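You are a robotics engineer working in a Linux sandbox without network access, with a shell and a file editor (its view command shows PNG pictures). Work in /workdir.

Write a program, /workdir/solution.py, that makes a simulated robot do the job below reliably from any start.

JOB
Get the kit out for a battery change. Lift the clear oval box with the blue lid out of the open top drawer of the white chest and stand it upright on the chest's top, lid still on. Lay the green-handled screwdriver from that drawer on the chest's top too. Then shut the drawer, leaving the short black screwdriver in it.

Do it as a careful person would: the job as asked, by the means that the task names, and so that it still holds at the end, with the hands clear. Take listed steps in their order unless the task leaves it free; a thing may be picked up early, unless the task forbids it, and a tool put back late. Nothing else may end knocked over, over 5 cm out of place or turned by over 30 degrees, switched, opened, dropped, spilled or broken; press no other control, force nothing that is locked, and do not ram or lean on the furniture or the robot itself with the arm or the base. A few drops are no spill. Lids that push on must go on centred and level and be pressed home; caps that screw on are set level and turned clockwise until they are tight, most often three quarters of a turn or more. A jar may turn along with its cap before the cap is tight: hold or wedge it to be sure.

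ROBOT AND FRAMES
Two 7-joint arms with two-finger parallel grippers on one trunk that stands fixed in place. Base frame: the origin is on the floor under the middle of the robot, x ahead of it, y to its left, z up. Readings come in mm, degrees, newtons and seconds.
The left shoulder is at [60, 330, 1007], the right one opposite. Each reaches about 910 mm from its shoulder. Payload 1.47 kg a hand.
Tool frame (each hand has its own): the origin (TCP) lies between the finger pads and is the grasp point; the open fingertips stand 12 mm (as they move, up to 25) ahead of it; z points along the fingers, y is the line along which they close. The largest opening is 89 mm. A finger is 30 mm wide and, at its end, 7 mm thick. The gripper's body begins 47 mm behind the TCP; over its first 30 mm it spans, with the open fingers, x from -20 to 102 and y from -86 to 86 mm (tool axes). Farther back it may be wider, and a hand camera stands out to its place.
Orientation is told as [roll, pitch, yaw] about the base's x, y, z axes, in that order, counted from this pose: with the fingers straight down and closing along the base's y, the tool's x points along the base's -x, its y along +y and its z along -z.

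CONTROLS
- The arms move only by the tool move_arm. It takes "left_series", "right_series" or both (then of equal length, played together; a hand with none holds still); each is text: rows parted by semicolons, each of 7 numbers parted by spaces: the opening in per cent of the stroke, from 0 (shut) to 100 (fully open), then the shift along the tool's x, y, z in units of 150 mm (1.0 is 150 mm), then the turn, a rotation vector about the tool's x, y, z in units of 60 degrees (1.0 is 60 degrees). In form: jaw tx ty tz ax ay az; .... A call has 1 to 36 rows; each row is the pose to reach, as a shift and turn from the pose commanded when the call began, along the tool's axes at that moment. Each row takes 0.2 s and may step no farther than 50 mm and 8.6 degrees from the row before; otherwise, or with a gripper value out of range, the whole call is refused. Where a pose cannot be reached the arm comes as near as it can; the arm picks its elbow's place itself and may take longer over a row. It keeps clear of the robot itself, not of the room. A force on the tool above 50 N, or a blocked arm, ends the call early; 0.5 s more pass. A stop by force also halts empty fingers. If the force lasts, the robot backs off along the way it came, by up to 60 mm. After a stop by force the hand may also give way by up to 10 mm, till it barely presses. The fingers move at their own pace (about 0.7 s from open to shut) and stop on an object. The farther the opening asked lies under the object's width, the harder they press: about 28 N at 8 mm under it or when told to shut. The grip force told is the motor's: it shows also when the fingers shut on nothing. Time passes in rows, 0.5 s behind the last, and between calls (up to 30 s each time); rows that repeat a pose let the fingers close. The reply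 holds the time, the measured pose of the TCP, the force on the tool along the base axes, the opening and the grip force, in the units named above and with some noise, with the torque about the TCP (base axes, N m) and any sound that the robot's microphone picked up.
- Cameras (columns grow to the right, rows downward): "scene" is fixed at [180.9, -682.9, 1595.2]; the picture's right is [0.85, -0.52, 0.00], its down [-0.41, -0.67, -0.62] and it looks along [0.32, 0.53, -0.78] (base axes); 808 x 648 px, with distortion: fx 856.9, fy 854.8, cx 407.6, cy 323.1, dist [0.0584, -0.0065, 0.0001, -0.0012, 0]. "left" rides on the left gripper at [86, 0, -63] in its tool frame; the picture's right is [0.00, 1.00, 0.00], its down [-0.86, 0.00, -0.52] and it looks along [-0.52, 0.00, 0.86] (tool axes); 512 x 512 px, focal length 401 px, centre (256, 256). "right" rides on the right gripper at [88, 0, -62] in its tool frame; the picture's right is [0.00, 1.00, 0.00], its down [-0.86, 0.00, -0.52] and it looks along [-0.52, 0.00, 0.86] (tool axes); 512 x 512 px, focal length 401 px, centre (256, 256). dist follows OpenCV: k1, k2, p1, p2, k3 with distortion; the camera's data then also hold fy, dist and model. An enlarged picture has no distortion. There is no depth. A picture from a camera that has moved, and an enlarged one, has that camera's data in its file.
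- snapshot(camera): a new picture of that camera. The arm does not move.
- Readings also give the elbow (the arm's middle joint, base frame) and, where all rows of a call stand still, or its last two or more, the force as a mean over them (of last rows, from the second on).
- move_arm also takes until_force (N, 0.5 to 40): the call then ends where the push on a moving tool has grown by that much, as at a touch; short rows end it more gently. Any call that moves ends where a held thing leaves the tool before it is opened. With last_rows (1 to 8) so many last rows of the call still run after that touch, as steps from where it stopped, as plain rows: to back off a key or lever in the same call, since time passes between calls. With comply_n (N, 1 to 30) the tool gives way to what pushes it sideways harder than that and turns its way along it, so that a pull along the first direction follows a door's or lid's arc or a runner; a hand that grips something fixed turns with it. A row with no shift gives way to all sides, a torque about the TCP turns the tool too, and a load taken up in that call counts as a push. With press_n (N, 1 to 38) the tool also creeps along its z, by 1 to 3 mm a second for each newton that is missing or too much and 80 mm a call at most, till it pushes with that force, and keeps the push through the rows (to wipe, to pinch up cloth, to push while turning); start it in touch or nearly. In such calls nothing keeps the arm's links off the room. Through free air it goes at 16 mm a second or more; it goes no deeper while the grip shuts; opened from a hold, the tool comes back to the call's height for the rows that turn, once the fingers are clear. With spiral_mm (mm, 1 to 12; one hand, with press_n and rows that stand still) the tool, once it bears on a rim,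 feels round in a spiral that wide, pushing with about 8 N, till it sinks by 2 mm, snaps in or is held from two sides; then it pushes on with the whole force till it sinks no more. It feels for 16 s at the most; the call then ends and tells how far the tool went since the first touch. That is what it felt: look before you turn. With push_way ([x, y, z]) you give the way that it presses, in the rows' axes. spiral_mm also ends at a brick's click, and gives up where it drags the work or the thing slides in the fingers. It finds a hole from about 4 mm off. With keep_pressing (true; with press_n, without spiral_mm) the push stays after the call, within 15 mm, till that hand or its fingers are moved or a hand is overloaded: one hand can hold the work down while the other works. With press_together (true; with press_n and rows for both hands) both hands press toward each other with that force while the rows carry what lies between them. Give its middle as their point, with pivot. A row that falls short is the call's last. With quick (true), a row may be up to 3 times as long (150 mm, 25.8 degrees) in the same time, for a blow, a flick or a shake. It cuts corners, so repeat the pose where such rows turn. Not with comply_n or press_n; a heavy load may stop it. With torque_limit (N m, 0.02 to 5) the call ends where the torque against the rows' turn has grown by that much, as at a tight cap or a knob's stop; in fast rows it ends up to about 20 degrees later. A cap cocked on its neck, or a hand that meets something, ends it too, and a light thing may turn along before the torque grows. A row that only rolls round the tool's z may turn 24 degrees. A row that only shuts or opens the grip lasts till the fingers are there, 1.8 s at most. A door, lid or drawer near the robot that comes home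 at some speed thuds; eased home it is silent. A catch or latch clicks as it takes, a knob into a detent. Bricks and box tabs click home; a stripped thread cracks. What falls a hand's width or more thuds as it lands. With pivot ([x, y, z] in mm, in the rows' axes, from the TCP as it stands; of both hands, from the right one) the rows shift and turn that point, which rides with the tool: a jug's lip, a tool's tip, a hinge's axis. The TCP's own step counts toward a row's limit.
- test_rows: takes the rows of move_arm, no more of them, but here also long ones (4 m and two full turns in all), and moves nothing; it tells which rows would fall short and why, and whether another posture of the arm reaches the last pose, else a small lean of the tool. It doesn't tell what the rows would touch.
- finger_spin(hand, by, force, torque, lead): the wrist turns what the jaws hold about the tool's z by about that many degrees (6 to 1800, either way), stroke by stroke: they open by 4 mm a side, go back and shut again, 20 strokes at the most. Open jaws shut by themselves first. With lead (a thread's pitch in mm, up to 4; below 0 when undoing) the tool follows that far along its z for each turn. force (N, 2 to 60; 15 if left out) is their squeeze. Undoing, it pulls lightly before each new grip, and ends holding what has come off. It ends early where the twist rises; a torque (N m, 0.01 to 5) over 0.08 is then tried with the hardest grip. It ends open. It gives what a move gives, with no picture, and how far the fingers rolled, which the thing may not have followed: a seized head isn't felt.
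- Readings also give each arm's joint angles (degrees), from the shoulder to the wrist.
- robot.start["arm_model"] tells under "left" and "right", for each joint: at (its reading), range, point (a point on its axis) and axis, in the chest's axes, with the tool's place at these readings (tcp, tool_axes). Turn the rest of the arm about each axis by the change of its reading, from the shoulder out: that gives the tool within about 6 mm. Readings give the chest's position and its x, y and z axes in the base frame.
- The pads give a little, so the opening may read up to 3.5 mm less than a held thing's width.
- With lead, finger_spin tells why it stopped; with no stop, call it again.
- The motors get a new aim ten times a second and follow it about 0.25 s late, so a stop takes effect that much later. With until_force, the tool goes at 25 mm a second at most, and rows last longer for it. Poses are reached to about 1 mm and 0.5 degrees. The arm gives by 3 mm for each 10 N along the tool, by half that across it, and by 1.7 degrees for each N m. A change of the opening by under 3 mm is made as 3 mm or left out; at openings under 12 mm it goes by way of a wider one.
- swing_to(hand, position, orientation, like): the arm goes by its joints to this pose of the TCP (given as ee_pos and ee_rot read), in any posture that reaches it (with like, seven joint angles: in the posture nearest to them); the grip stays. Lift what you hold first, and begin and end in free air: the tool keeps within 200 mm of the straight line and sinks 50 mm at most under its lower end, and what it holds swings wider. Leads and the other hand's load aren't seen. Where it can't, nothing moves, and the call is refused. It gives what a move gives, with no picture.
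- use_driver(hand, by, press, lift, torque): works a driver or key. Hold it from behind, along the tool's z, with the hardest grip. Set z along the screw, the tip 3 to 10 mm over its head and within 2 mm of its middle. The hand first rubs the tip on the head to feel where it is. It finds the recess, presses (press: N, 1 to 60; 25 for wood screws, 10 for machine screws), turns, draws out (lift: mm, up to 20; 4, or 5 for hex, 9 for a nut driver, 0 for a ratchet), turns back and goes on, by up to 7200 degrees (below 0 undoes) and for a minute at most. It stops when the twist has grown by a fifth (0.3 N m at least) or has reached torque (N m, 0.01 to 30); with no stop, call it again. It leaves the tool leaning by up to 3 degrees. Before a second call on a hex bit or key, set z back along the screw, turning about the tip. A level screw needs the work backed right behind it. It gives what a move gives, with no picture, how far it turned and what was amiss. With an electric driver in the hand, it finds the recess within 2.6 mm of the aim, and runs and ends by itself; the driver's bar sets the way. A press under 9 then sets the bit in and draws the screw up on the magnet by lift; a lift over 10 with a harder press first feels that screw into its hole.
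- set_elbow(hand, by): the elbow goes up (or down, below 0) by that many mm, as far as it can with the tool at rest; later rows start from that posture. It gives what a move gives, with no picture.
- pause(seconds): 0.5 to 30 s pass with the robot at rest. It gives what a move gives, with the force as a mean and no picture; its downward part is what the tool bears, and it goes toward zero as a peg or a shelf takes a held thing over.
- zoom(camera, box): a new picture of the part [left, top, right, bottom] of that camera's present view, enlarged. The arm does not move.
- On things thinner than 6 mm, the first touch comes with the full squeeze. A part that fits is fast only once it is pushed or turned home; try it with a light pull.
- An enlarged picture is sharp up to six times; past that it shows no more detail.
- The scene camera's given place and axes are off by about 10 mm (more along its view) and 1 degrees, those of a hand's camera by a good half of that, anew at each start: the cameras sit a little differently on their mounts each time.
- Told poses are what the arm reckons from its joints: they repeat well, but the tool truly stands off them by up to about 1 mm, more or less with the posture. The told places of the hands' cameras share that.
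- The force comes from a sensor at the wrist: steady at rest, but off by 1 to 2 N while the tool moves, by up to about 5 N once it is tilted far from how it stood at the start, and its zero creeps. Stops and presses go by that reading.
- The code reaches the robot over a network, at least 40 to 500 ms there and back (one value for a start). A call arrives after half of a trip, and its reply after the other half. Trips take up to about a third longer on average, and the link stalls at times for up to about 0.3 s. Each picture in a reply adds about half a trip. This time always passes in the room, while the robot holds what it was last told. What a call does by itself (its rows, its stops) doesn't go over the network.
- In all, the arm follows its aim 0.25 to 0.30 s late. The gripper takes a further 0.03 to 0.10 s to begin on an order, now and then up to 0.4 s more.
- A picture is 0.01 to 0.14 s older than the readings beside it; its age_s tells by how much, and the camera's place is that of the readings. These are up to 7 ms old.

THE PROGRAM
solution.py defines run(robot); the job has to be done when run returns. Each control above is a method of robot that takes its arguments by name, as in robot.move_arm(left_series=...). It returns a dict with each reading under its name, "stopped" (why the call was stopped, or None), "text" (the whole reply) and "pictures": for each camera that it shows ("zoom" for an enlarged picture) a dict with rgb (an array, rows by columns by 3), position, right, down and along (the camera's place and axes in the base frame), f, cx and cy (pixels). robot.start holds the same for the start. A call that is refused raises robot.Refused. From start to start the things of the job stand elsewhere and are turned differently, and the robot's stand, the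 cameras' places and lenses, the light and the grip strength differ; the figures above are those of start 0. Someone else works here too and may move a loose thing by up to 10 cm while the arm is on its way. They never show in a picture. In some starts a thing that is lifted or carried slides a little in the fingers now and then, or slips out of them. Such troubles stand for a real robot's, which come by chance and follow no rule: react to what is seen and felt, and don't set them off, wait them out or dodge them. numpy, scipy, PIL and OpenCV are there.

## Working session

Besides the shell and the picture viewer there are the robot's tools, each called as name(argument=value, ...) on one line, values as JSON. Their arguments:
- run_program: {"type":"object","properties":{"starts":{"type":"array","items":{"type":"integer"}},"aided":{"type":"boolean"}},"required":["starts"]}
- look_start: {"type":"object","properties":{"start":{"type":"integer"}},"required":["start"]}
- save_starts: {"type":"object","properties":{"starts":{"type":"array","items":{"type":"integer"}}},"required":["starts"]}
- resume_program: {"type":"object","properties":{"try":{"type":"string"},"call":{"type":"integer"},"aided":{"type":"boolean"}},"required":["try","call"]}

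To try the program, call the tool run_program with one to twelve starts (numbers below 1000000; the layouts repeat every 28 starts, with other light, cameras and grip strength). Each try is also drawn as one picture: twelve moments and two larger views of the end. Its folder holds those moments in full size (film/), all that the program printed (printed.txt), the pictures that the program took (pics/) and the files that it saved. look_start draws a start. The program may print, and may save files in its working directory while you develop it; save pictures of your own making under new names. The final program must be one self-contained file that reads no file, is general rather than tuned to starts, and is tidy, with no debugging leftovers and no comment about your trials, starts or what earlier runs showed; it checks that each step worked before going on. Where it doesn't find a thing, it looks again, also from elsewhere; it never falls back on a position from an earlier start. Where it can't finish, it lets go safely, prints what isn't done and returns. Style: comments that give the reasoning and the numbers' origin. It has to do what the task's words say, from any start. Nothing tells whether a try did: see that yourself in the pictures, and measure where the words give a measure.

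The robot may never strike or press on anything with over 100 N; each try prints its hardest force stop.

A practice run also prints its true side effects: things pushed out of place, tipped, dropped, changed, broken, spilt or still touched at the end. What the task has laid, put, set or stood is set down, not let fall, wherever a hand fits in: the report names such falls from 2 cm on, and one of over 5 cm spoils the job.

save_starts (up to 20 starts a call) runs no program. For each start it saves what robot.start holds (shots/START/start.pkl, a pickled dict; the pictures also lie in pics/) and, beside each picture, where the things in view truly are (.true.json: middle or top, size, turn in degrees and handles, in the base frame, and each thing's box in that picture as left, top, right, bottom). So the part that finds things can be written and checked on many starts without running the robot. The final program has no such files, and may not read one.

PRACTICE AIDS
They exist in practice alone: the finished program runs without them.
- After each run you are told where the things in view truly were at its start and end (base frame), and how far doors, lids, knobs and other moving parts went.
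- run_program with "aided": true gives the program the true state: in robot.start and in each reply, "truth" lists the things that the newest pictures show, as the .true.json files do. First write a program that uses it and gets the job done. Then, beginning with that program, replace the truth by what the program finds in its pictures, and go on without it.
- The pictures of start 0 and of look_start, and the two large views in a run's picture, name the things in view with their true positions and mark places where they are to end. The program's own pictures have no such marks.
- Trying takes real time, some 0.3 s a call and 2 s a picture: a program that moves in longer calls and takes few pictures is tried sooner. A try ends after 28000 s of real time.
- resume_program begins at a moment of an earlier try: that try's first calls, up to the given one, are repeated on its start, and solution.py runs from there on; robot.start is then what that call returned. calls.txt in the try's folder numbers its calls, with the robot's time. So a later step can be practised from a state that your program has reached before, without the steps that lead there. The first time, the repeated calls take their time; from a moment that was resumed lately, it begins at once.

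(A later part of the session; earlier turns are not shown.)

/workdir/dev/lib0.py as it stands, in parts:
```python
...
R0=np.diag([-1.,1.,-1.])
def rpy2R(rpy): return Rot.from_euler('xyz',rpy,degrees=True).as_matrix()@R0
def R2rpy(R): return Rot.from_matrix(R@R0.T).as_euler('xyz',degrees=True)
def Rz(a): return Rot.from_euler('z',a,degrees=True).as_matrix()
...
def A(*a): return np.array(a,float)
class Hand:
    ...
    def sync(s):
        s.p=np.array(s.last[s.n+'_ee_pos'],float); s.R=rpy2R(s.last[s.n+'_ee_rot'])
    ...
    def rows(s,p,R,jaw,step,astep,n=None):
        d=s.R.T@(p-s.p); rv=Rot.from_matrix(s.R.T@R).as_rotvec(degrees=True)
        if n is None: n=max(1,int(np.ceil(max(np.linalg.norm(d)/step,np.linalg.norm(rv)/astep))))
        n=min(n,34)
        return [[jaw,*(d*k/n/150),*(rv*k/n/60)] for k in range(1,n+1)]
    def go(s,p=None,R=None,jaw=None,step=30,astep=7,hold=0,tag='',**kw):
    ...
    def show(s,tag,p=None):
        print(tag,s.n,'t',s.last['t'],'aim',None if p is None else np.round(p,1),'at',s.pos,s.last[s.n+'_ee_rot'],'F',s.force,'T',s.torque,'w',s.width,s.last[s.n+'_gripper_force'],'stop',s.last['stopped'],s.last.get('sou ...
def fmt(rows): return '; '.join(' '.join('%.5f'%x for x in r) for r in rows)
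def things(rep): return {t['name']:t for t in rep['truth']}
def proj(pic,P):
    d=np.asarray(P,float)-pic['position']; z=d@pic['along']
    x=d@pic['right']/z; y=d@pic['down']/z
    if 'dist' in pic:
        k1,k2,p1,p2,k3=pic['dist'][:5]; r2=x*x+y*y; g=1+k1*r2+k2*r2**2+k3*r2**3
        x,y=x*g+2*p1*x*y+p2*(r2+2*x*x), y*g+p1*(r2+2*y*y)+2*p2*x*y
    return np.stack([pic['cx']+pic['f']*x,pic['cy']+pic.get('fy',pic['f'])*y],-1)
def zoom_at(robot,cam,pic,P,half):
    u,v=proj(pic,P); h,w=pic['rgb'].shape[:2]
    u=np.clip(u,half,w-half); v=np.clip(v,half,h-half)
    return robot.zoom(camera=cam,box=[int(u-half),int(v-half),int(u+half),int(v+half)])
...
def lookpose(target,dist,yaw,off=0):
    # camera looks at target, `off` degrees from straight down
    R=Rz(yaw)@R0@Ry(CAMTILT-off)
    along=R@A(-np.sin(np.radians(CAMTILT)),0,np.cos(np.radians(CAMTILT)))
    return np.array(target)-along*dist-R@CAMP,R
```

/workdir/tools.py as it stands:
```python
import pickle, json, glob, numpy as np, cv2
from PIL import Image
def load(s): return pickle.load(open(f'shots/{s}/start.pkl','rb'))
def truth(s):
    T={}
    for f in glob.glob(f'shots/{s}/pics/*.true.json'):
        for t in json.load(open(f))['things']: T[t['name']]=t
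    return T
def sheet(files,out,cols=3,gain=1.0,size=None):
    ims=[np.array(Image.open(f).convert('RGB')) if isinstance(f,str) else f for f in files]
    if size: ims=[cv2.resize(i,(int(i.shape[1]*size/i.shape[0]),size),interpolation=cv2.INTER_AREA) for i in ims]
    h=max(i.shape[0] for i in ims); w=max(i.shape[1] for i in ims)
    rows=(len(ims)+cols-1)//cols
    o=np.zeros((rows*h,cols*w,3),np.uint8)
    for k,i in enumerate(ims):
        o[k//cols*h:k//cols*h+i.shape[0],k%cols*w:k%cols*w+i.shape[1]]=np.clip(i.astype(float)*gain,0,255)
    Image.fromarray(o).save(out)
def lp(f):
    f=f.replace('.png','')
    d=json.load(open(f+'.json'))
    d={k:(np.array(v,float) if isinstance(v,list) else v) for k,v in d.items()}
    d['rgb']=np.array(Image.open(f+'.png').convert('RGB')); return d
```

View /workdir/pics/a.png

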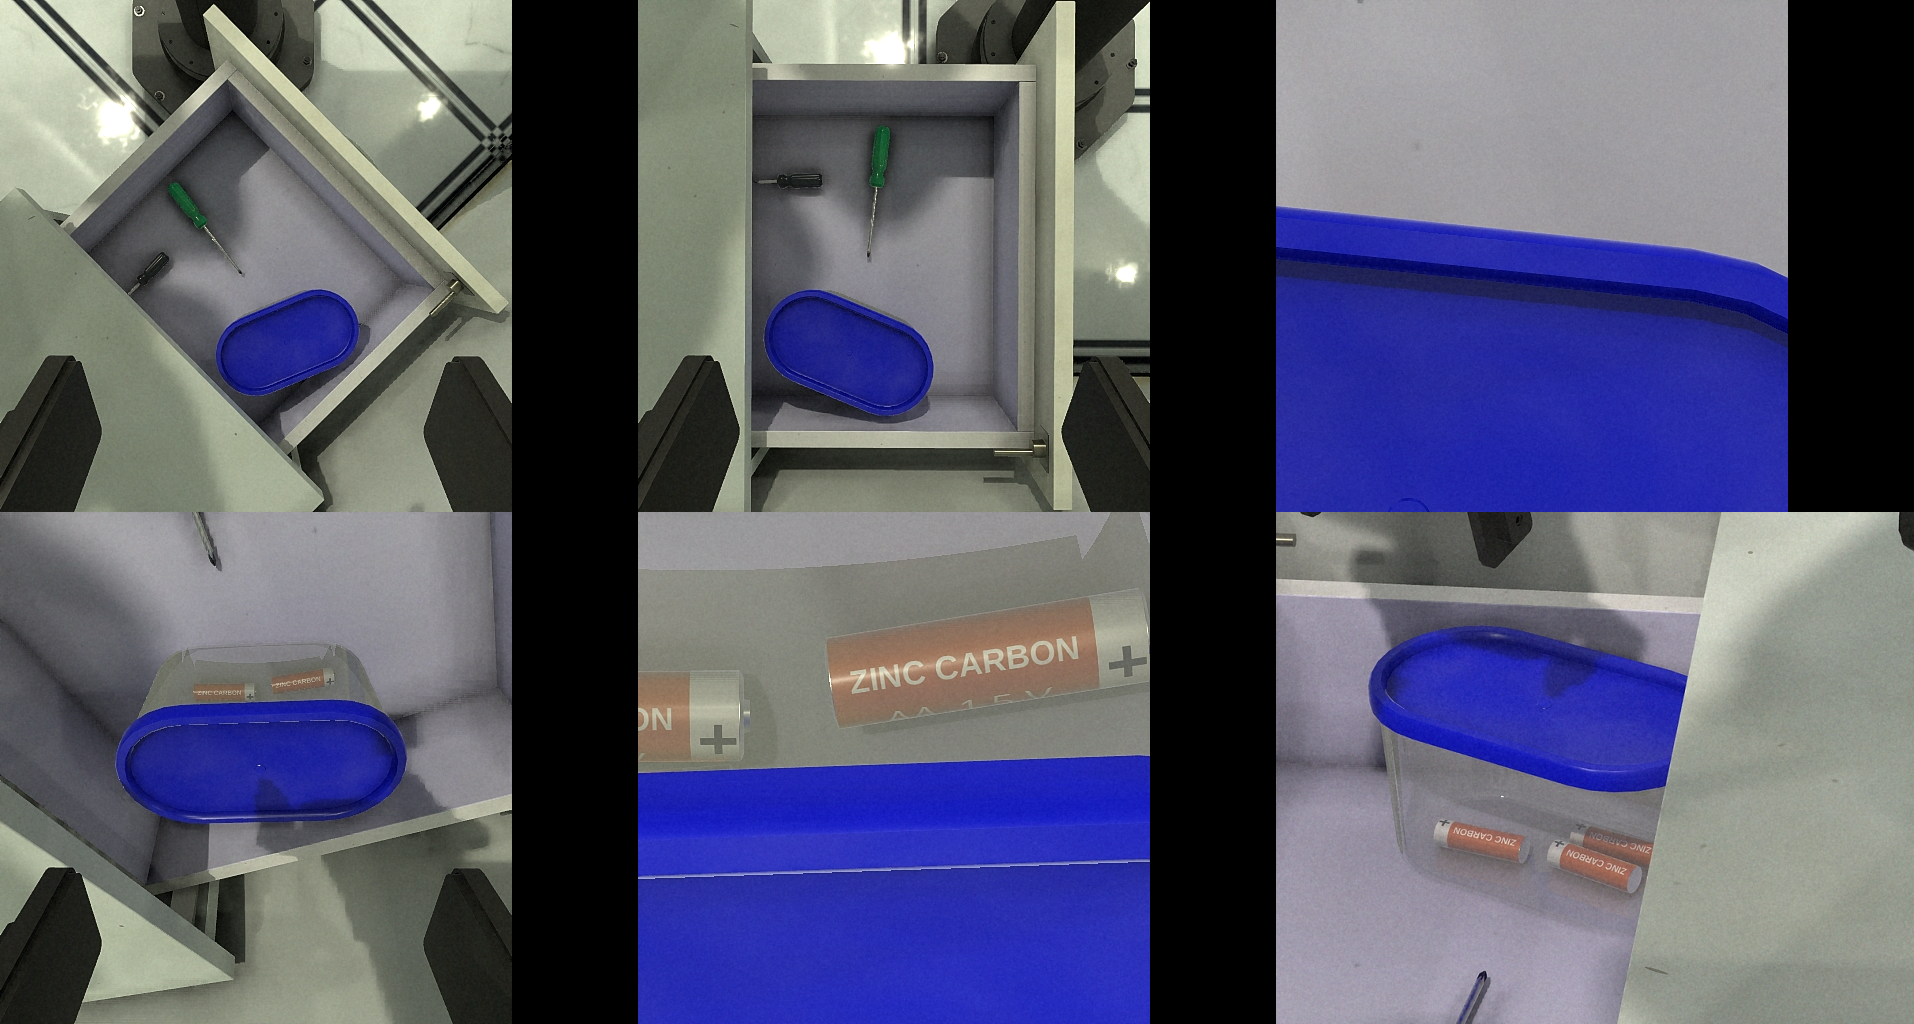

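```bash
cd /workdir; cat > dev/meas.py <<'E'
import sys; sys.path.insert(0,'.'); sys.path.insert(0,'dev')
from tools import *; from lib0 import *
U=A(-1,1,0)/2**.5; V=A(1,1,0)/2**.5
def ray(p,u,v):
    if 'dist' in p:
        K=np.array([[p['f'],0,p['cx']],[0,p['fy'],p['cy']],[0,0,1]])
        x,y=cv2.undistortPoints(np.array([[[u,v]]],float),K,np.array(p['dist'],float))[0,0]
    else: x=(u-p['cx'])/p['f']; y=(v-p['cy'])/p['f']
    return p['along']+x*p['right']+y*p['down']
def tri(obs):
    M=np.zeros((3,3)); b=np.zeros(3)
    for p,u,v in obs:
        d=ray(p,u,v); d/=np.linalg.norm(d); Q=np.eye(3)-np.outer(d,d); M+=Q; b+=Q@p['position']
    return np.linalg.solve(M,b)
def atz(p,u,v,z):
    d=ray(p,u,v); return p['position']+d*(z-p['position'][2])/d[2]
def uv(P,C): d=P-C; return np.round([d@U,d@V,P[2]],1)
if __name__=='__main__':
    d='runs/002_start2/pics/'; C=A(765,-140,0)
    a,b,c=lp(d+'003_left'),lp(d+'006_left'),lp(d+'011_left'); s=lp(d+'000_scene'); l0=lp(d+'000_left'); r0=lp(d+'000_right')
    print('top corners',uv(atz(a,18,188,603),C),uv(atz(a,316,508,603),C),uv(atz(r0,48,305,603),C),uv(atz(r0,356,496,603),C))
    print('floor',uv(atz(b,355,117,425),C),uv(atz(b,355,395,425),C))
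    sheet([cv2.resize(x['rgb'],None,fx=2,fy=2,interpolation=cv2.INTER_CUBIC) for x in (b,l0)],'pics/a.png',2,1.7)
E
python3 dev/meas.py
cat > dev/e2.py <<'E'
def tr(robot,cam='left'):
    rep=robot.snapshot(camera=cam)
    for t in rep['truth']:
        if t['name'] in('oval box','blue box lid'): print('   ',t['name'],t['centre'],t['yaw'],t['tilt'],t['foot_top_z'])
    return rep
def run(robot):
    T=things(robot.start)
    L=Hand(robot,'left'); Rr=Hand(robot,'right')
    lid=A(*T['blue box lid']['centre']); C=A(*T['drawer chest top']['top']); yaw=(T['blue box lid']['yaw']+90)%180-90
    R=Rz(yaw)@R0; n=R[:,1]; lid[2]=0
    Z=A(0,0,1)
    # depth of the recess and height of the rim, for several openings
    for jaw,off in [(0,0),(25,0),(60,0),(0,-48)]:
        L.go(lid+n*off+Z*565,R,jaw=jaw,hold=3)
        L.go(lid+n*off+Z*525,step=1.5,until_force=3,tag=f'probe jaw {jaw} off {off}')
        L.go(lid+n*off+Z*565)
    tr(robot)
    L.go(lid-n*48+Z*565,jaw=25,hold=3)
    L.go(lid-n*48+Z*525,step=1.5,until_force=3,tag='rim')
    L.go(L.p+Z*2)
    tr(robot)
    L.go(jaw=0,hold=3,tag='shut')
    tr(robot)
    L.go(L.p+Z*30,step=4,hold=3,tag='lift'); tr(robot); tr(robot,'scene')
    L.go(L.p+Z*170,step=15,hold=3,tag='lift'); tr(robot); rep=tr(robot,'scene')
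    zoom_at(robot,'scene',rep['pictures']['scene'],L.p+A(0,0,-40),110)
    L.last=robot.pause(seconds=10); L.show('pause'); tr(robot)
E
cat dev/lib0.py dev/e2.py > solution.py
```

```text
top corners [ 190.3 -236.6  603. ] [174.5 239.  603. ] [-195.3 -236.1  603. ] [-191.6  228.9  603. ]
floor [ 451.9 -185.1  425. ] [452.6 185.5 425. ]
```

run_program(starts=[14], aided=true)

```text
start 14: the program ran to its end; ended at 51 s after 28 calls; force stops 0; side effects: tub used/cap is still touched; picture: runs/003_start14/film.png
truly, at the start (base frame, mm): oval box middle [547.0, 168.0, 474.0], turned -36.0 degrees; drawer chest top top [694.0, -140.0, 603.0], turned -135.0 degrees; cross-head screwdriver middle [498.0, 50.0, 434.0], turned -25.0 degrees; top drawer middle [451.0, 104.0, 464.0], slid to 300.0 (shut 0.0, open 300.0); drawer lock middle [501.0, 323.0, 561.0], turned to -0.0 degrees (shut 0.0, open 90.0); blue box lid middle [547.0, 168.0, 521.0], turned -36.0 degrees; zinc-carbon battery middle [514.0, 173.0, 435.0], turned -33.0 degrees; zinc-carbon battery middle [583.0, 157.0, 435.0], turned -28.0 degrees; stubby flat screwdriver middle [502.0, -78.0, 434.0], turned -43.0 degrees
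truly, at the end (base frame, mm): oval box middle [543.0, 164.0, 669.0], turned -36.0 degrees; drawer chest top top [694.0, -140.0, 603.0], turned -135.0 degrees; cross-head screwdriver middle [498.0, 50.0, 434.0], turned -25.0 degrees; top drawer middle [451.0, 104.0, 464.0], slid to 300.0 (shut 0.0, open 300.0); blue box lid middle [546.0, 167.0, 717.0], turned -36.0 degrees; zinc-carbon battery middle [526.0, 194.0, 629.0], turned -32.0 degrees; zinc-carbon battery middle [584.0, 165.0, 628.0], turned -31.0 degrees; drawer lock middle [501.0, 323.0, 561.0], turned to -0.0 degrees (shut 0.0, open 90.0); stubby flat screwdriver middle [502.0, -78.0, 434.0], turned -43.0 degrees
truly, parts that move: top drawer slides from 0 (shut) to 300 (open) mm: 300 at the start, 300 to 300 on the way, 300 at the end; drawer lock turns from 0 (shut) to 90 (open) degrees: -0 at the start, -0 to -0 on the way, -0 at the end; locking bar slides from 0 (shut) to 4 (open) mm: -0 at the start, -0 to -0 on the way, -0 at the end; middle drawer slides from 0 (shut) to 300 (open) mm: 0 at the start, 0 to 0 on the way, 0 at the end
29.3 550.9] [-0.2, 0.0, -35.9] F [0.  0.1 0.6] T [ 0.02 -0.01  0.01] w 0.0 23.1 stop stopped in row 11 (left hand): the force on the tool changed by as much as was asked; the commanded pose now lies on the row's line, as far along as the tool got 
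 left t 25.2 aim [518.8 129.2 565. ] at [517.5 128.9 564.6] [-0.2, -0.1, -35.9] F [-0.4  0.3 -0.2] T [-0.03 -0.06 -0.01] w 0.0 22.6 stop None 
    oval box [548.0, 168.0, 474.0] -36.0 0 [425.0, 523.0]
    blue box lid [548.0, 168.0, 521.0] -36.0 0 [516.0, 527.0]
 left t 26.8 aim [518.8 129.2 565. ] at [517.9 129.  564.8] [0.3, -0.1, -35.9] F [-0.1  0.4 -0.1] T [-0.06 -0.02  0.01] w 22.0 0.1 stop None 
rim left t 30.4 aim [518.8 129.2 525. ] at [518.5 128.5 545.8] [0.3, 0.0, -35.9] F [-0.1  0.2  0.3] T [ 0.   -0.01  0.02] w 22.0 0.1 stop stopped in row 15 (left hand): the force on the tool changed by as much as was asked; the commanded pose now lies on the row's line, as far along as the tool got 
 left t 31.1 aim [518.5 128.5 547.8] at [518.4 128.7 548.2] [0.3, -0.1, -35.9] F [ 0.2 -0.2 -0.1] T [0.03 0.04 0.  ] w 22.0 0.0 stop None 
    oval box [548.0, 168.0, 474.0] -36.0 0 [425.0, 523.0]
    blue box lid [548.0, 168.0, 521.0] -36.0 0 [516.0, 527.0]
shut left t 32.8 aim [518.5 128.5 547.8] at [518.3 128.7 548.1] [0.2, -0.1, -35.9] F [ 0.4 -0.3  0. ] T [0.03 0.06 0.  ] w 7.1 28.1 stop None 
    oval box [547.0, 167.0, 474.0] -36.0 1 [425.0, 524.0]
    blue box lid [547.0, 166.0, 522.0] -36.0 1 [516.0, 528.0]
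lift left t 35.9 aim [518.5 128.5 577.8] at [519.  129.3 577.6] [0.2, -0.1, -35.9] F [-0.1  0.2 -1.2] T [-0.08  0.01  0.01] w 7.1 27.0 stop None 
    oval box [545.0, 164.0, 500.0] -36.0 4 [449.0, 552.0]
    blue box lid [547.0, 166.0, 548.0] -36.0 4 [539.0, 556.0]
    oval box [545.0, 164.0, 500.0] -36.0 4 [448.0, 552.0]
    blue box lid [547.0, 166.0, 548.0] -36.0 4 [539.0, 556.0]
lift left t 39.7 aim [518.5 128.5 747.8] at [517.8 129.7 747.7] [0.2, -0.1, -35.9] F [-0.3  0.  -0.9] T [-0.05 -0.01  0.  ] w 7.1 28.1 stop None 
    oval box [544.0, 164.0, 670.0] -36.0 4 [617.0, 722.0]
    blue box lid [546.0, 167.0, 717.0] -36.0 4 [708.0, 726.0]
    oval box [544.0, 164.0, 670.0] -36.0 4 [617.0, 722.0]
    blue box lid [546.0, 167.0, 717.0] -36.0 4 [708.0, 726.0]
pause left t 50.5 aim None at [517.8 129.7 747.6] [0.2, -0.1, -35.9] F [-0.4  0.  -0.9] T [-0.05 -0.02  0.  ] w 7.1 27.7 stop None 
    oval box [543.0, 164.0, 669.0] -36.0 5 [617.0, 722.0]
    blue box lid [546.0, 167.0, 717.0] -36.0 5 [707.0, 726.0]
```

View /workdir/pics/a.png

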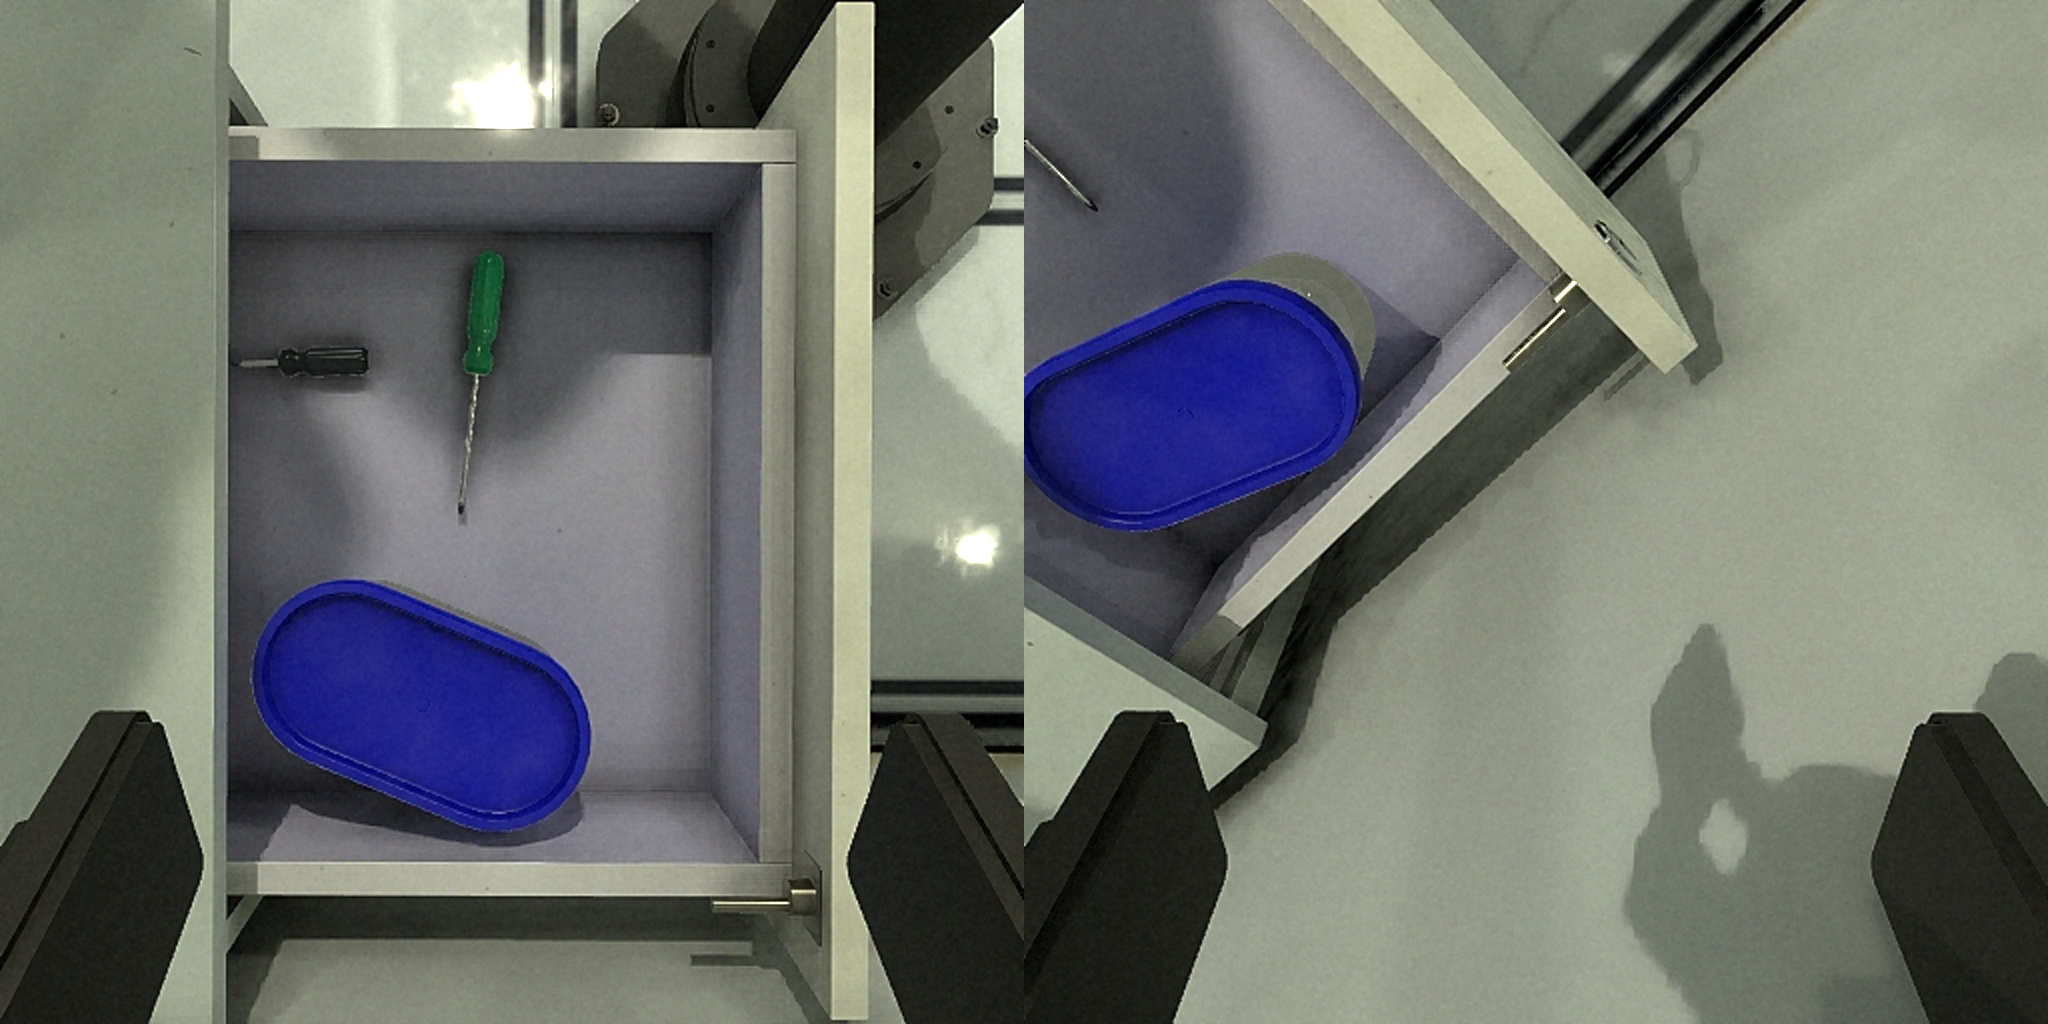

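```bash
cd /workdir; cut -c1-210 runs/003_start14/printed.txt | head -20; ls runs/003_start14/pics/*.png; python3 -c "
from tools import *
f=sorted(glob.glob('runs/003_start14/pics/*.png'))[4:]
sheet([f[0],f[1],f[2],f[4],f[5],f[6]],'pics/a.png',3,1.6,512)"
```

```text
 left t 3.4 aim [547. 168. 565.] at [547.1 167.6 564.9] [-0.2, 0.1, -36.0] F [-0.4  0.2  0.5] T [-0.03 -0.05  0.  ] w 0.0 23.3 stop None 
probe jaw 0 off 0 left t 7.1 aim [547. 168. 525.] at [547.5 167.7 545.3] [-0.2, 0.1, -36.0] F [0.  0.3 0.4] T [-0.04 -0.03  0.01] w 0.0 21.9 stop stopped in row 16 (left hand): the force on the tool changed by 
 left t 7.9 aim [547. 168. 565.] at [546.  168.3 564.1] [-0.2, 0.1, -36.0] F [0.  0.4 0.2] T [-0.07  0.    0.  ] w 0.0 22.9 stop None 
 left t 9.3 aim [547. 168. 565.] at [546.6 168.  564.8] [0.3, 0.0, -36.0] F [-0.2  0.   0. ] T [ 0.   -0.02  0.  ] w 22.0 0.1 stop None 
probe jaw 25 off 0 left t 12.9 aim [547. 168. 525.] at [547.1 168.  546. ] [0.3, 0.1, -36.0] F [-0.2  0.   0.8] T [0.   0.01 0.01] w 22.0 0.0 stop stopped in row 15 (left hand): the force on the tool changed by
 left t 13.7 aim [547. 168. 565.] at [545.7 168.1 564. ] [0.3, 0.0, -36.1] F [ 0.   0.1 -0.1] T [-0.01  0.    0.01] w 22.0 0.0 stop None 
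 left t 15.1 aim [547. 168. 565.] at [546.6 168.3 565.3] [-0.2, 0.0, -36.0] F [ 0.   0.2 -0.4] T [-0.03  0.    0.  ] w 52.8 0.1 stop None 
probe jaw 60 off 0 left t 19.0 aim [547. 168. 525.] at [547.  168.1 543.3] [-0.2, 0.0, -36.0] F [0.  0.1 0.5] T [-0.02 -0.02  0.  ] w 52.8 0.0 stop stopped in row 17 (left hand): the force on the tool changed b
 left t 19.9 aim [547. 168. 565.] at [546.3 167.8 565.1] [-0.2, -0.1, -36.0] F [0.1 0.  0.3] T [0.   0.02 0.  ] w 52.8 0.1 stop None 
 left t 21.5 aim [518.8 129.2 565. ] at [518.3 129.4 565.2] [-0.2, -0.1, -35.9] F [-0.1  0.2  0.2] T [-0.01 -0.01 -0.01] w 0.0 23.0 stop None 
probe jaw 0 off -48 left t 24.4 aim [518.8 129.2 525. ] at [518.6 129.3 550.9] [-0.2, 0.0, -35.9] F [0.  0.1 0.6] T [ 0.02 -0.01  0.01] w 0.0 23.1 stop stopped in row 11 (left hand): the force on the tool chang
 left t 25.2 aim [518.8 129.2 565. ] at [517.5 128.9 564.6] [-0.2, -0.1, -35.9] F [-0.4  0.3 -0.2] T [-0.03 -0.06 -0.01] w 0.0 22.6 stop None 
    oval box [548.0, 168.0, 474.0] -36.0 0 [425.0, 523.0]
    blue box lid [548.0, 168.0, 521.0] -36.0 0 [516.0, 527.0]
 left t 26.8 aim [518.8 129.2 565. ] at [517.9 129.  564.8] [0.3, -0.1, -35.9] F [-0.1  0.4 -0.1] T [-0.06 -0.02  0.01] w 22.0 0.1 stop None 
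rim left t 30.4 aim [518.8 129.2 525. ] at [518.5 128.5 545.8] [0.3, 0.0, -35.9] F [-0.1  0.2  0.3] T [ 0.   -0.01  0.02] w 22.0 0.1 stop stopped in row 15 (left hand): the force on the tool changed by as much 
 left t 31.1 aim [518.5 128.5 547.8] at [518.4 128.7 548.2] [0.3, -0.1, -35.9] F [ 0.2 -0.2 -0.1] T [0.03 0.04 0.  ] w 22.0 0.0 stop None 
    oval box [548.0, 168.0, 474.0] -36.0 0 [425.0, 523.0]
    blue box lid [548.0, 168.0, 521.0] -36.0 0 [516.0, 527.0]
shut left t 32.8 aim [518.5 128.5 547.8] at [518.3 128.7 548.1] [0.2, -0.1, -35.9] F [ 0.4 -0.3  0. ] T [0.03 0.06 0.  ] w 7.1 28.1 stop None 
runs/003_start14/pics/000_left.png
runs/003_start14/pics/000_right.png
runs/003_start14/pics/000_scene.png
runs/003_start14/pics/017_left.png
runs/003_start14/pics/022_left.png
runs/003_start14/pics/024_left.png
runs/003_start14/pics/027_left.png
runs/003_start14/pics/028_scene.png
runs/003_start14/pics/030_left.png
runs/003_start14/pics/031_scene.png
runs/003_start14/pics/032_zoom.png
runs/003_start14/pics/035_left.png
```

View /workdir/pics/a.png

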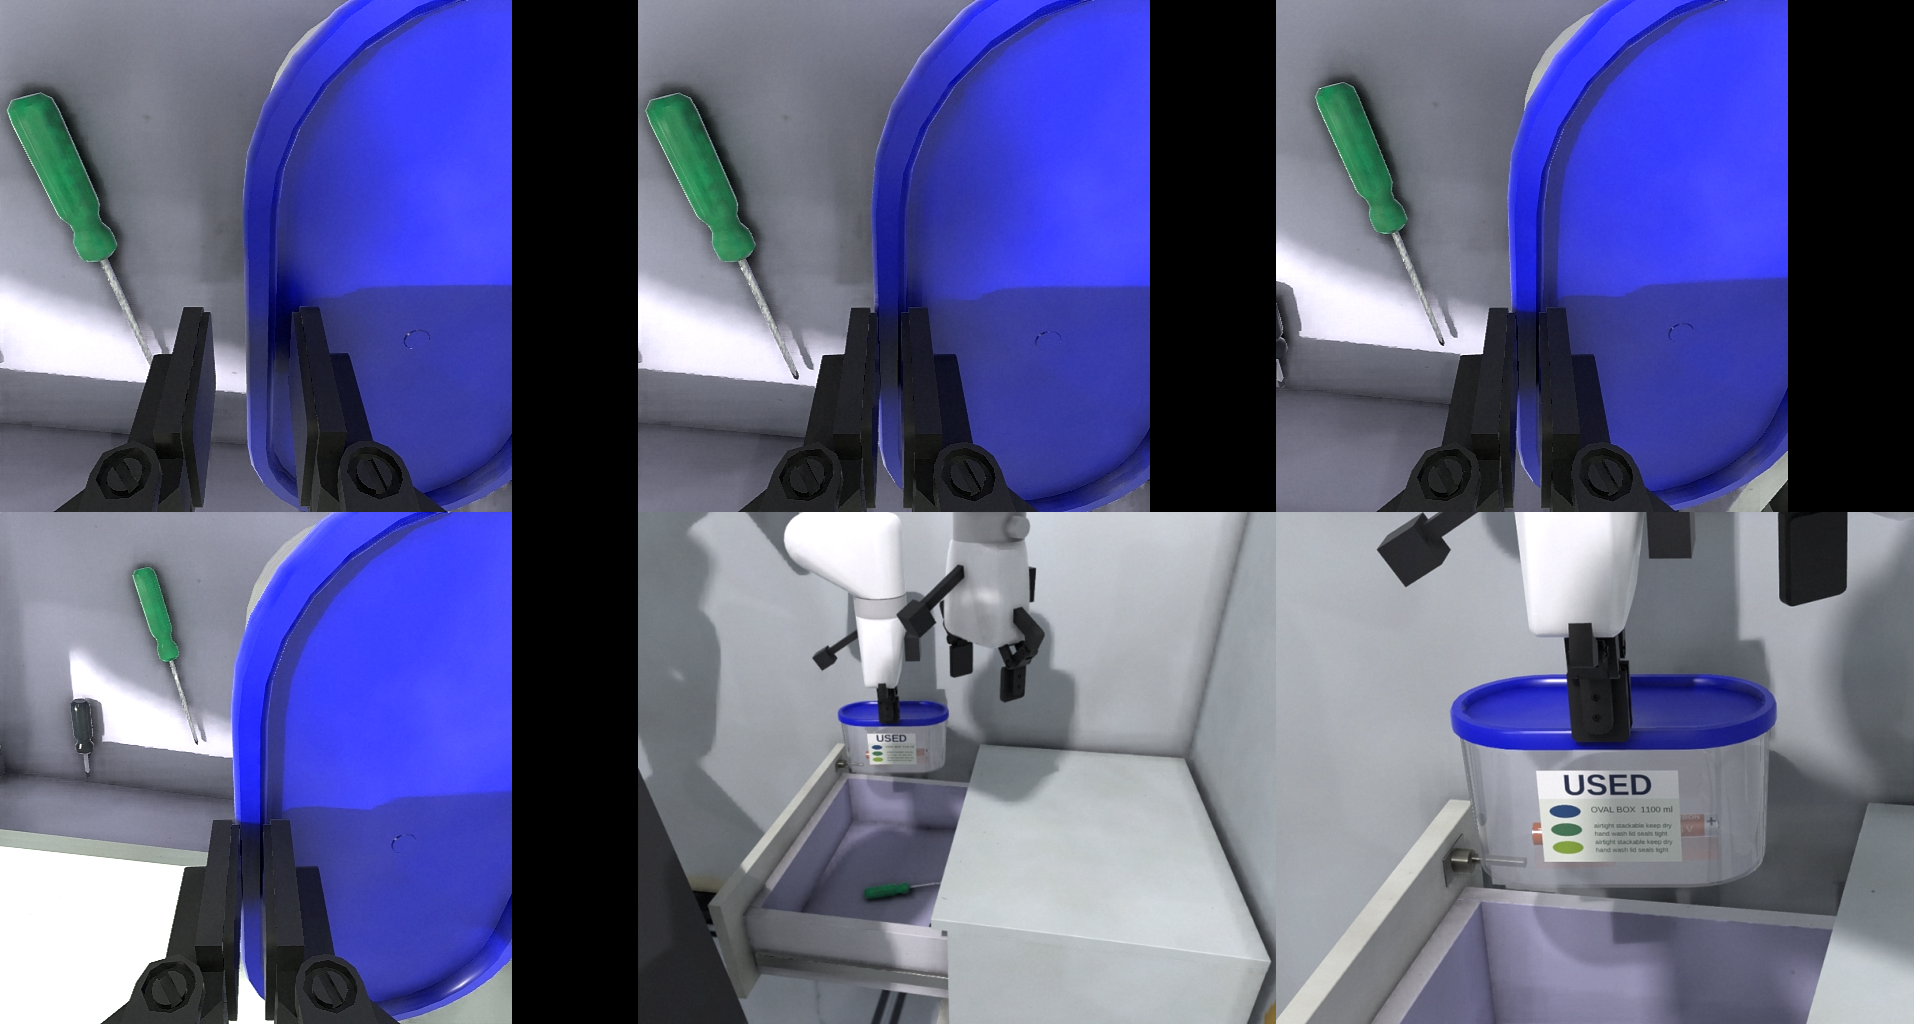

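```bash
cd /workdir; python3 -c "
from tools import *
U=np.array([-1,1,0])/2**.5; V=np.array([1,1,0])/2**.5
for s in range(16):
    d=load(s); T=truth(s); C=np.array(T['drawer chest top']['top'])
    f=lambda p:(int((np.array(p)-C)@U),int((np.array(p)-C)@V))
    print(s,'Lsh',f([60,330,0]),'Rsh',f([60,-330,0]),'box',f(T['oval box']['centre']),(T['oval box']['yaw']-135+90)%180-90,'sd',f(T['cross-head screwdriver']['centre']),(T['cross-head screwdriver']['yaw']-135+180)%360-180, np.round(d['left_joint angles']).astype(int),np.round(d['right_joint angles']).astype(int))
"
cat > dev/e3.py <<'E'
def run(robot):
    L=Hand(robot,'left'); Rr=Hand(robot,'right'); log=[]
    L.go(A(400,130,850),Rz(0)@R0)
    # right camera looks level along +y at the left gripper
    p,R=lookpose(A(400,130,930),400,90,80)
    print(robot.test_rows(right_series=fmt(Rr.rows(p,R,100,30,7,n=1)))['text'])
    print(robot.test_rows(right_series=fmt(Rr.rows(A(900,100,500),Rr.R,100,30,7,n=3))))
    Rr.last=robot.swing_to(hand='right',position=list(p),orientation=list(R2rpy(R))); Rr.sync(); print(Rr.last['text'])
    for yaw,jaw in [(0,100),(0,0),(-90,0),(-90,33),(-90,60),(-90,100)]:
        L.go(R=Rz(yaw)@R0,jaw=jaw,hold=3); print(L.last['left_joint angles'])
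        rep=robot.snapshot(camera='right'); log.append(({k:v for k,v in L.last.items() if k!='pictures'},rep['pictures']['right']))
    pickle.dump(log,open('grip.pkl','wb'))
E
cat dev/lib0.py dev/e3.py > solution.py
```

```text
0 Lsh (780, -115) Rsh (313, -582) box (252, 81) 25.0 sd (337, -88) -35.0 [  46  -24  -20  156  -11   48 -145] [  52  -18  -20  147   -8   51 -143]
1 Lsh (830, -115) Rsh (364, -581) box (330, 72) -72.0 sd (330, -84) 2.0 [ -12   31   29  104  -19   50 -154] [  61  -30  -33  151  -19   56 -138]
2 Lsh (830, -166) Rsh (364, -632) box (270, 104) -22.0 sd (294, -82) -96.0 [ -32   20   36  119  -16   46 -166] [ -43   37   59  109  -38   56 -146]
3 Lsh (881, -165) Rsh (414, -632) box (322, 108) 9.0 sd (352, -13) -23.0 [ -33   20   41  114  -16   52 -163] [  45   -7  -14  150   -3   37 -146]
4 Lsh (830, -115) Rsh (364, -581) box (299, 90) 10.0 sd (331, -126) -1.0 [ -11   12   28  115   -7   55 -160] [ -71   30   85  118  -34   64 -150]
5 Lsh (780, -165) Rsh (313, -632) box (321, 106) 9.0 sd (280, -5) 13.0 [  54  -19  -47  158  -23   38 -153] [  -7   17   33  114  -12   52 -148]
6 Lsh (881, -165) Rsh (414, -632) box (336, 98) -6.0 sd (377, -72) 56.0 [ -27   16   30  120  -11   47 -170] [  49  -11  -15  144   -4   47 -143]
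7 Lsh (780, -115) Rsh (313, -582) box (345, 62) 87.0 sd (328, -120) -142.0 [  58  -14  -30  153  -10   39 -142] [ -39   36   64  113  -40   56 -136]
8 Lsh (830, -166) Rsh (364, -632) box (321, 122) 9.0 sd (347, -45) -48.0 [ -28   26   40  111  -22   51 -157] [ -46   32   64  121  -38   50 -140]
9 Lsh (881, -115) Rsh (414, -582) box (340, 103) 10.0 sd (325, -55) 152.0 [ -21   31   39  104  -24   53 -152] [ -49   38   62  112  -41   55 -146]
10 Lsh (780, -115) Rsh (313, -582) box (345, 38) -6.0 sd (352, -122) -168.0 [ -29   22   46  125  -24   42 -148] [ -47   36   68  112  -39   59 -141]
11 Lsh (780, -165) Rsh (313, -632) box (355, 116) -14.0 sd (337, -58) 138.0 [-40  52  74  93 128 -76  42] [ -10   24   36  104  -17   57 -146]
12 Lsh (780, -115) Rsh (313, -582) box (275, 115) 23.0 sd (336, -90) -178.0 [ -14   10   26  118   -6   53 -165] [ -42   26   62  126  -34   46 -138]
13 Lsh (830, -115) Rsh (364, -581) box (337, 96) 60.0 sd (296, -127) -8.0 [  43  -14  -14  153   -5   41 -146] [ -50   38   68  105  -39   65 -148]
14 Lsh (780, -115) Rsh (313, -582) box (321, 113) 9.0 sd (272, -4) -160.0 [ -17   14   30  120   -9   49 -161] [  -6   16   32  117  -11   50 -148]
15 Lsh (881, -165) Rsh (414, -632) box (322, 110) -30.0 sd (350, -95) -180.0 [ -12   29   29  108  -19   48 -152] [ -41   37   58  108  -38   56 -146]
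```

run_program(starts=[3], aided=true)

```text
start 3: the program ran to its end; ended at 28 s after 16 calls; force stops 0; side effects: none; picture: runs/004_start3/film.png
truly, at the start (base frame, mm): oval box middle [649.0, 129.0, 474.0], turned -36.0 degrees; drawer chest top top [800.0, -176.0, 603.0], turned -135.0 degrees; cross-head screwdriver middle [541.0, 64.0, 434.0], turned 112.0 degrees; top drawer middle [557.0, 68.0, 464.0], slid to 300.0 (shut 0.0, open 300.0); drawer lock middle [607.0, 288.0, 561.0], turned to -0.0 degrees (shut 0.0, open 90.0); blue box lid middle [649.0, 129.0, 521.0], turned -36.0 degrees
truly, at the end (base frame, mm): oval box middle [649.0, 129.0, 474.0], turned -36.0 degrees; drawer chest top top [800.0, -176.0, 603.0], turned -135.0 degrees; cross-head screwdriver middle [541.0, 64.0, 434.0], turned 112.0 degrees; top drawer middle [557.0, 68.0, 464.0], slid to 300.0 (shut 0.0, open 300.0); drawer lock middle [607.0, 288.0, 561.0], turned to -0.0 degrees (shut 0.0, open 90.0); blue box lid middle [649.0, 129.0, 521.0], turned -36.0 degrees
truly, parts that move: top drawer slides from 0 (shut) to 300 (open) mm: 300 at the start, 300 to 300 on the way, 300 at the end; drawer lock turns from 0 (shut) to 90 (open) degrees: -0 at the start, -0 to -0 on the way, -0 at the end
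': -135.0}, {'name': 'cross-head screwdriver', 'centre': [541.0, 64.0, 434.0], 'size': [170.0, 18.0, 18.0], 'yaw': 112.0, 'tilt': 0, 'foot_top_z': [425.0, 443.0]}, {'name': 'top drawer', 'centre': [557.0, 68.0, 464.0], 'handles': [[431.0, 191.0, 492.0]], 'moves': 'slides', 'axis': [-0.71, 0.71, 0.0], 'now': 300.0, 'shut_open': [0.0, 300.0]}, {'name': 'drawer lock', 'centre': [607.0, 288.0, 561.0], 'moves': 'turns', 'axis': [0.71, -0.71, 0.0], 'pivot': [589.0, 305.0, 561.0], 'now': -0.0, 'shut_open': [0.0, 90.0]}, {'name': 'blue box lid', 'centre': [649.0, 129.0, 521.0], 'size': [186.0, 103.0, 11.0], 'yaw': -36.0, 'tilt': 0, 'foot_top_z': [516.0, 527.0]}], 'pictures': {}}
t: 8.5
left_ee_pos: [400.2, 129.9, 849.9]
left_ee_rot: [0.0, 0.0, 0.0]
left_wrist_force: [-0.2, 0.2, 0.2]
left_wrist_torque: [-0.03, -0.03, 0.0]
left_gripper_width: 88.8
left_gripper_force: 0.1
left_joint angles: [-24.0, -6.1, 54.6, 142.2, 7.5, 41.6, -155.2]
left_elbow: [76.8, 290.9, 1302.1]
right_ee_pos: [400.6, -159.8, 1023.3]
right_ee_rot: [0.0, -49.0, 90.0]
right_wrist_force: [0.1, -0.2, 0.2]
right_wrist_torque: [-0.01, 0.0, 0.01]
right_gripper_width: 88.8
right_gripper_force: 0.1
right_joint angles: [-11.9, -24.0, 10.5, 140.8, 55.7, 75.8, 66.3]
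right_elbow: [-8.0, -306.1, 1296.1]
chest position: [0.2, 0.0, 1006.9]
chest axes: [[1.0, 0.0, 0.0], [0.0, 1.0, 0.0], [0.0, 0.0, 1.0]]
 left t 10.2 aim [400. 130. 850.] at [400.2 129.9 849.9] [0.0, 0.0, 0.0] F [-0.1  0.2  0.1] T [-0.02 -0.02  0.  ] w 88.8 0.0 stop None 
[-24.0, -6.1, 54.6, 142.2, 7.5, 41.6, -155.2]
 left t 13.2 aim [400. 130. 850.] at [400.2 129.9 849.9] [0.0, 0.0, 0.0] F [-0.1  0.2  0.1] T [-0.03 -0.02 -0.01] w 0.0 23.3 stop None 
[-24.0, -6.1, 54.6, 142.2, 7.5, 41.6, -155.2]
 left t 19.0 aim [400. 130. 850.] at [399.8 129.7 849.3] [-0.1, -0.1, -81.1] F [-0.2  0.1  0.2] T [-0.01 -0.03  0.  ] w 0.0 22.5 stop None 
[134.9, -110.2, -67.5, 134.4, -89.5, 119.8, -175.6]
 left t 21.7 aim [400. 130. 850.] at [399.8 129.9 849.8] [-0.1, 0.0, -81.1] F [-0.2  0.2  0.2] T [-0.03 -0.03 -0.01] w 28.8 0.0 stop None 
[135.0, -110.0, -67.5, 134.4, -89.4, 119.8, -175.6]
 left t 24.3 aim [400. 130. 850.] at [399.8 129.9 849.8] [-0.1, 0.0, -81.1] F [-0.1  0.1  0.3] T [-0.01 -0.01  0.  ] w 52.7 0.0 stop None 
[135.0, -110.0, -67.4, 134.4, -89.4, 119.8, -175.6]
 left t 27.1 aim [400. 130. 850.] at [399.8 129.9 849.8] [-0.1, 0.0, -81.1] F [-0.1  0.1  0.1] T [-0.02 -0.02  0.  ] w 88.8 0.1 stop None 
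[135.0, -110.0, -67.4, 134.4, -89.4, 119.8, -175.6]
```

```bash
cd /workdir; head -c 1500 runs/004_start3/printed.txt; ls runs/004_start3; cat > dev/g.py <<'E'
from meas import *
log=pickle.load(open('runs/004_start3/grip.pkl','rb'))
ims=[]
for k,(r,p) in enumerate(log):
    P=A(*r['left_ee_pos']); R=rpy2R(r['left_ee_rot'])
    ax=0 if k<2 else 1
    a,z=np.meshgrid(np.arange(-140,140,.5),np.arange(-330,40,.5))
    W=P+a[...,None]*R[:,ax]+z[...,None]*R[:,2]
    m=proj(p,W).astype(np.float32)
    im=np.clip(cv2.remap(p['rgb'],m[...,0],m[...,1],cv2.INTER_CUBIC)*1.5,0,255).astype(np.uint8)
    o=im.copy()
    for x in range(-140,140,20):
        cv2.line(o,((x+140)*2,0),((x+140)*2,740),(255,0,0) if x%100==0 else (255,255,0),1); cv2.putText(im,str(x),((x+140)*2,730),0,.35,(255,0,0))
    for x in range(-320,40,20):
        cv2.line(o,(0,(x+330)*2),(560,(x+330)*2),(255,0,0) if x%100==0 else (255,255,0),1); cv2.putText(im,str(x),(0,(x+330)*2),0,.35,(255,0,0))
    ims.append(cv2.addWeighted(im,.75,o,.25,0))
sheet(ims,'pics/a.png',3)
E
PYTHONPATH=dev python3 dev/g.py
```

```text
 left t 2.4 aim [400. 130. 850.] at [399.8 130.3 849.6] [0.1, -0.1, 0.1] F [ 0.   0.3 -0.4] T [-0.05  0.03 -0.01] w 88.8 0.1 stop None 
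right hand would fall short: row 1 (row 1: joint 2, 7 at its end (1 is at the shoulder); short by 45.0 mm and 24.0 degrees; another posture of the arm reaches the last pose)
{'stopped': None, 'text': 'right hand would fall short: row 2, 3 (row 2: the arm is stretched; short by 43.0 mm and 0.0 degrees; no clear posture reaches the last pose from here)', 'right hand would fall short': 'row 2, 3 (row 2: the arm is stretched; short by 43.0 mm and 0.0 degrees; no clear posture reaches the last pose from here)', 'truth': [{'name': 'oval box', 'centre': [649.0, 129.0, 474.0], 'size': [179.0, 96.0, 98.0], 'yaw': -36.0, 'tilt': 0, 'foot_top_z': [425.0, 523.0]}, {'name': 'drawer chest top', 'top': [800.0, -176.0, 603.0], 'size': [420.0, 320.0], 'yaw': -135.0}, {'name': 'cross-head screwdriver', 'centre': [541.0, 64.0, 434.0], 'size': [170.0, 18.0, 18.0], 'yaw': 112.0, 'tilt': 0, 'foot_top_z': [425.0, 443.0]}, {'name': 'top drawer', 'centre': [557.0, 68.0, 464.0], 'handles': [[431.0, 191.0, 492.0]], 'moves': 'slides', 'axis': [-0.71, 0.71, 0.0], 'now': 300.0, 'shut_open': [0.0, 300.0]}, {'name': 'drawer lock', 'centre': [607.0, 288.0, 561.0], 'moves': 'turns', 'axis': [0.71, -0.71, 0.0], 'pivot': [589.0, 305.0, 561.0], 'now': -0.0, 'shut_open': [0.0, 90.0]}, {'name': 'blue box lid', 'centre': [649.0, 129.0, 521.0], 'size': [186.0, 103.0, 11.0], 'yaw': -calls.txt
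film
film.png
grip.pkl
pics
printed.txt
solution.pyTraceback (most recent call last):
  File "/workdir/dev/g.py", line 1, in <module>
    from meas import *
  File "/workdir/dev/meas.py", line 2, in <module>
    from tools import *; from lib0 import *
    ^^^^^^^^^^^^^^^^^^^
  File "/workdir/tools.py", line 1, in <module>
    import pickle, json, glob, numpy as np, cv2
ModuleNotFoundError: No module named 'cv2'
```

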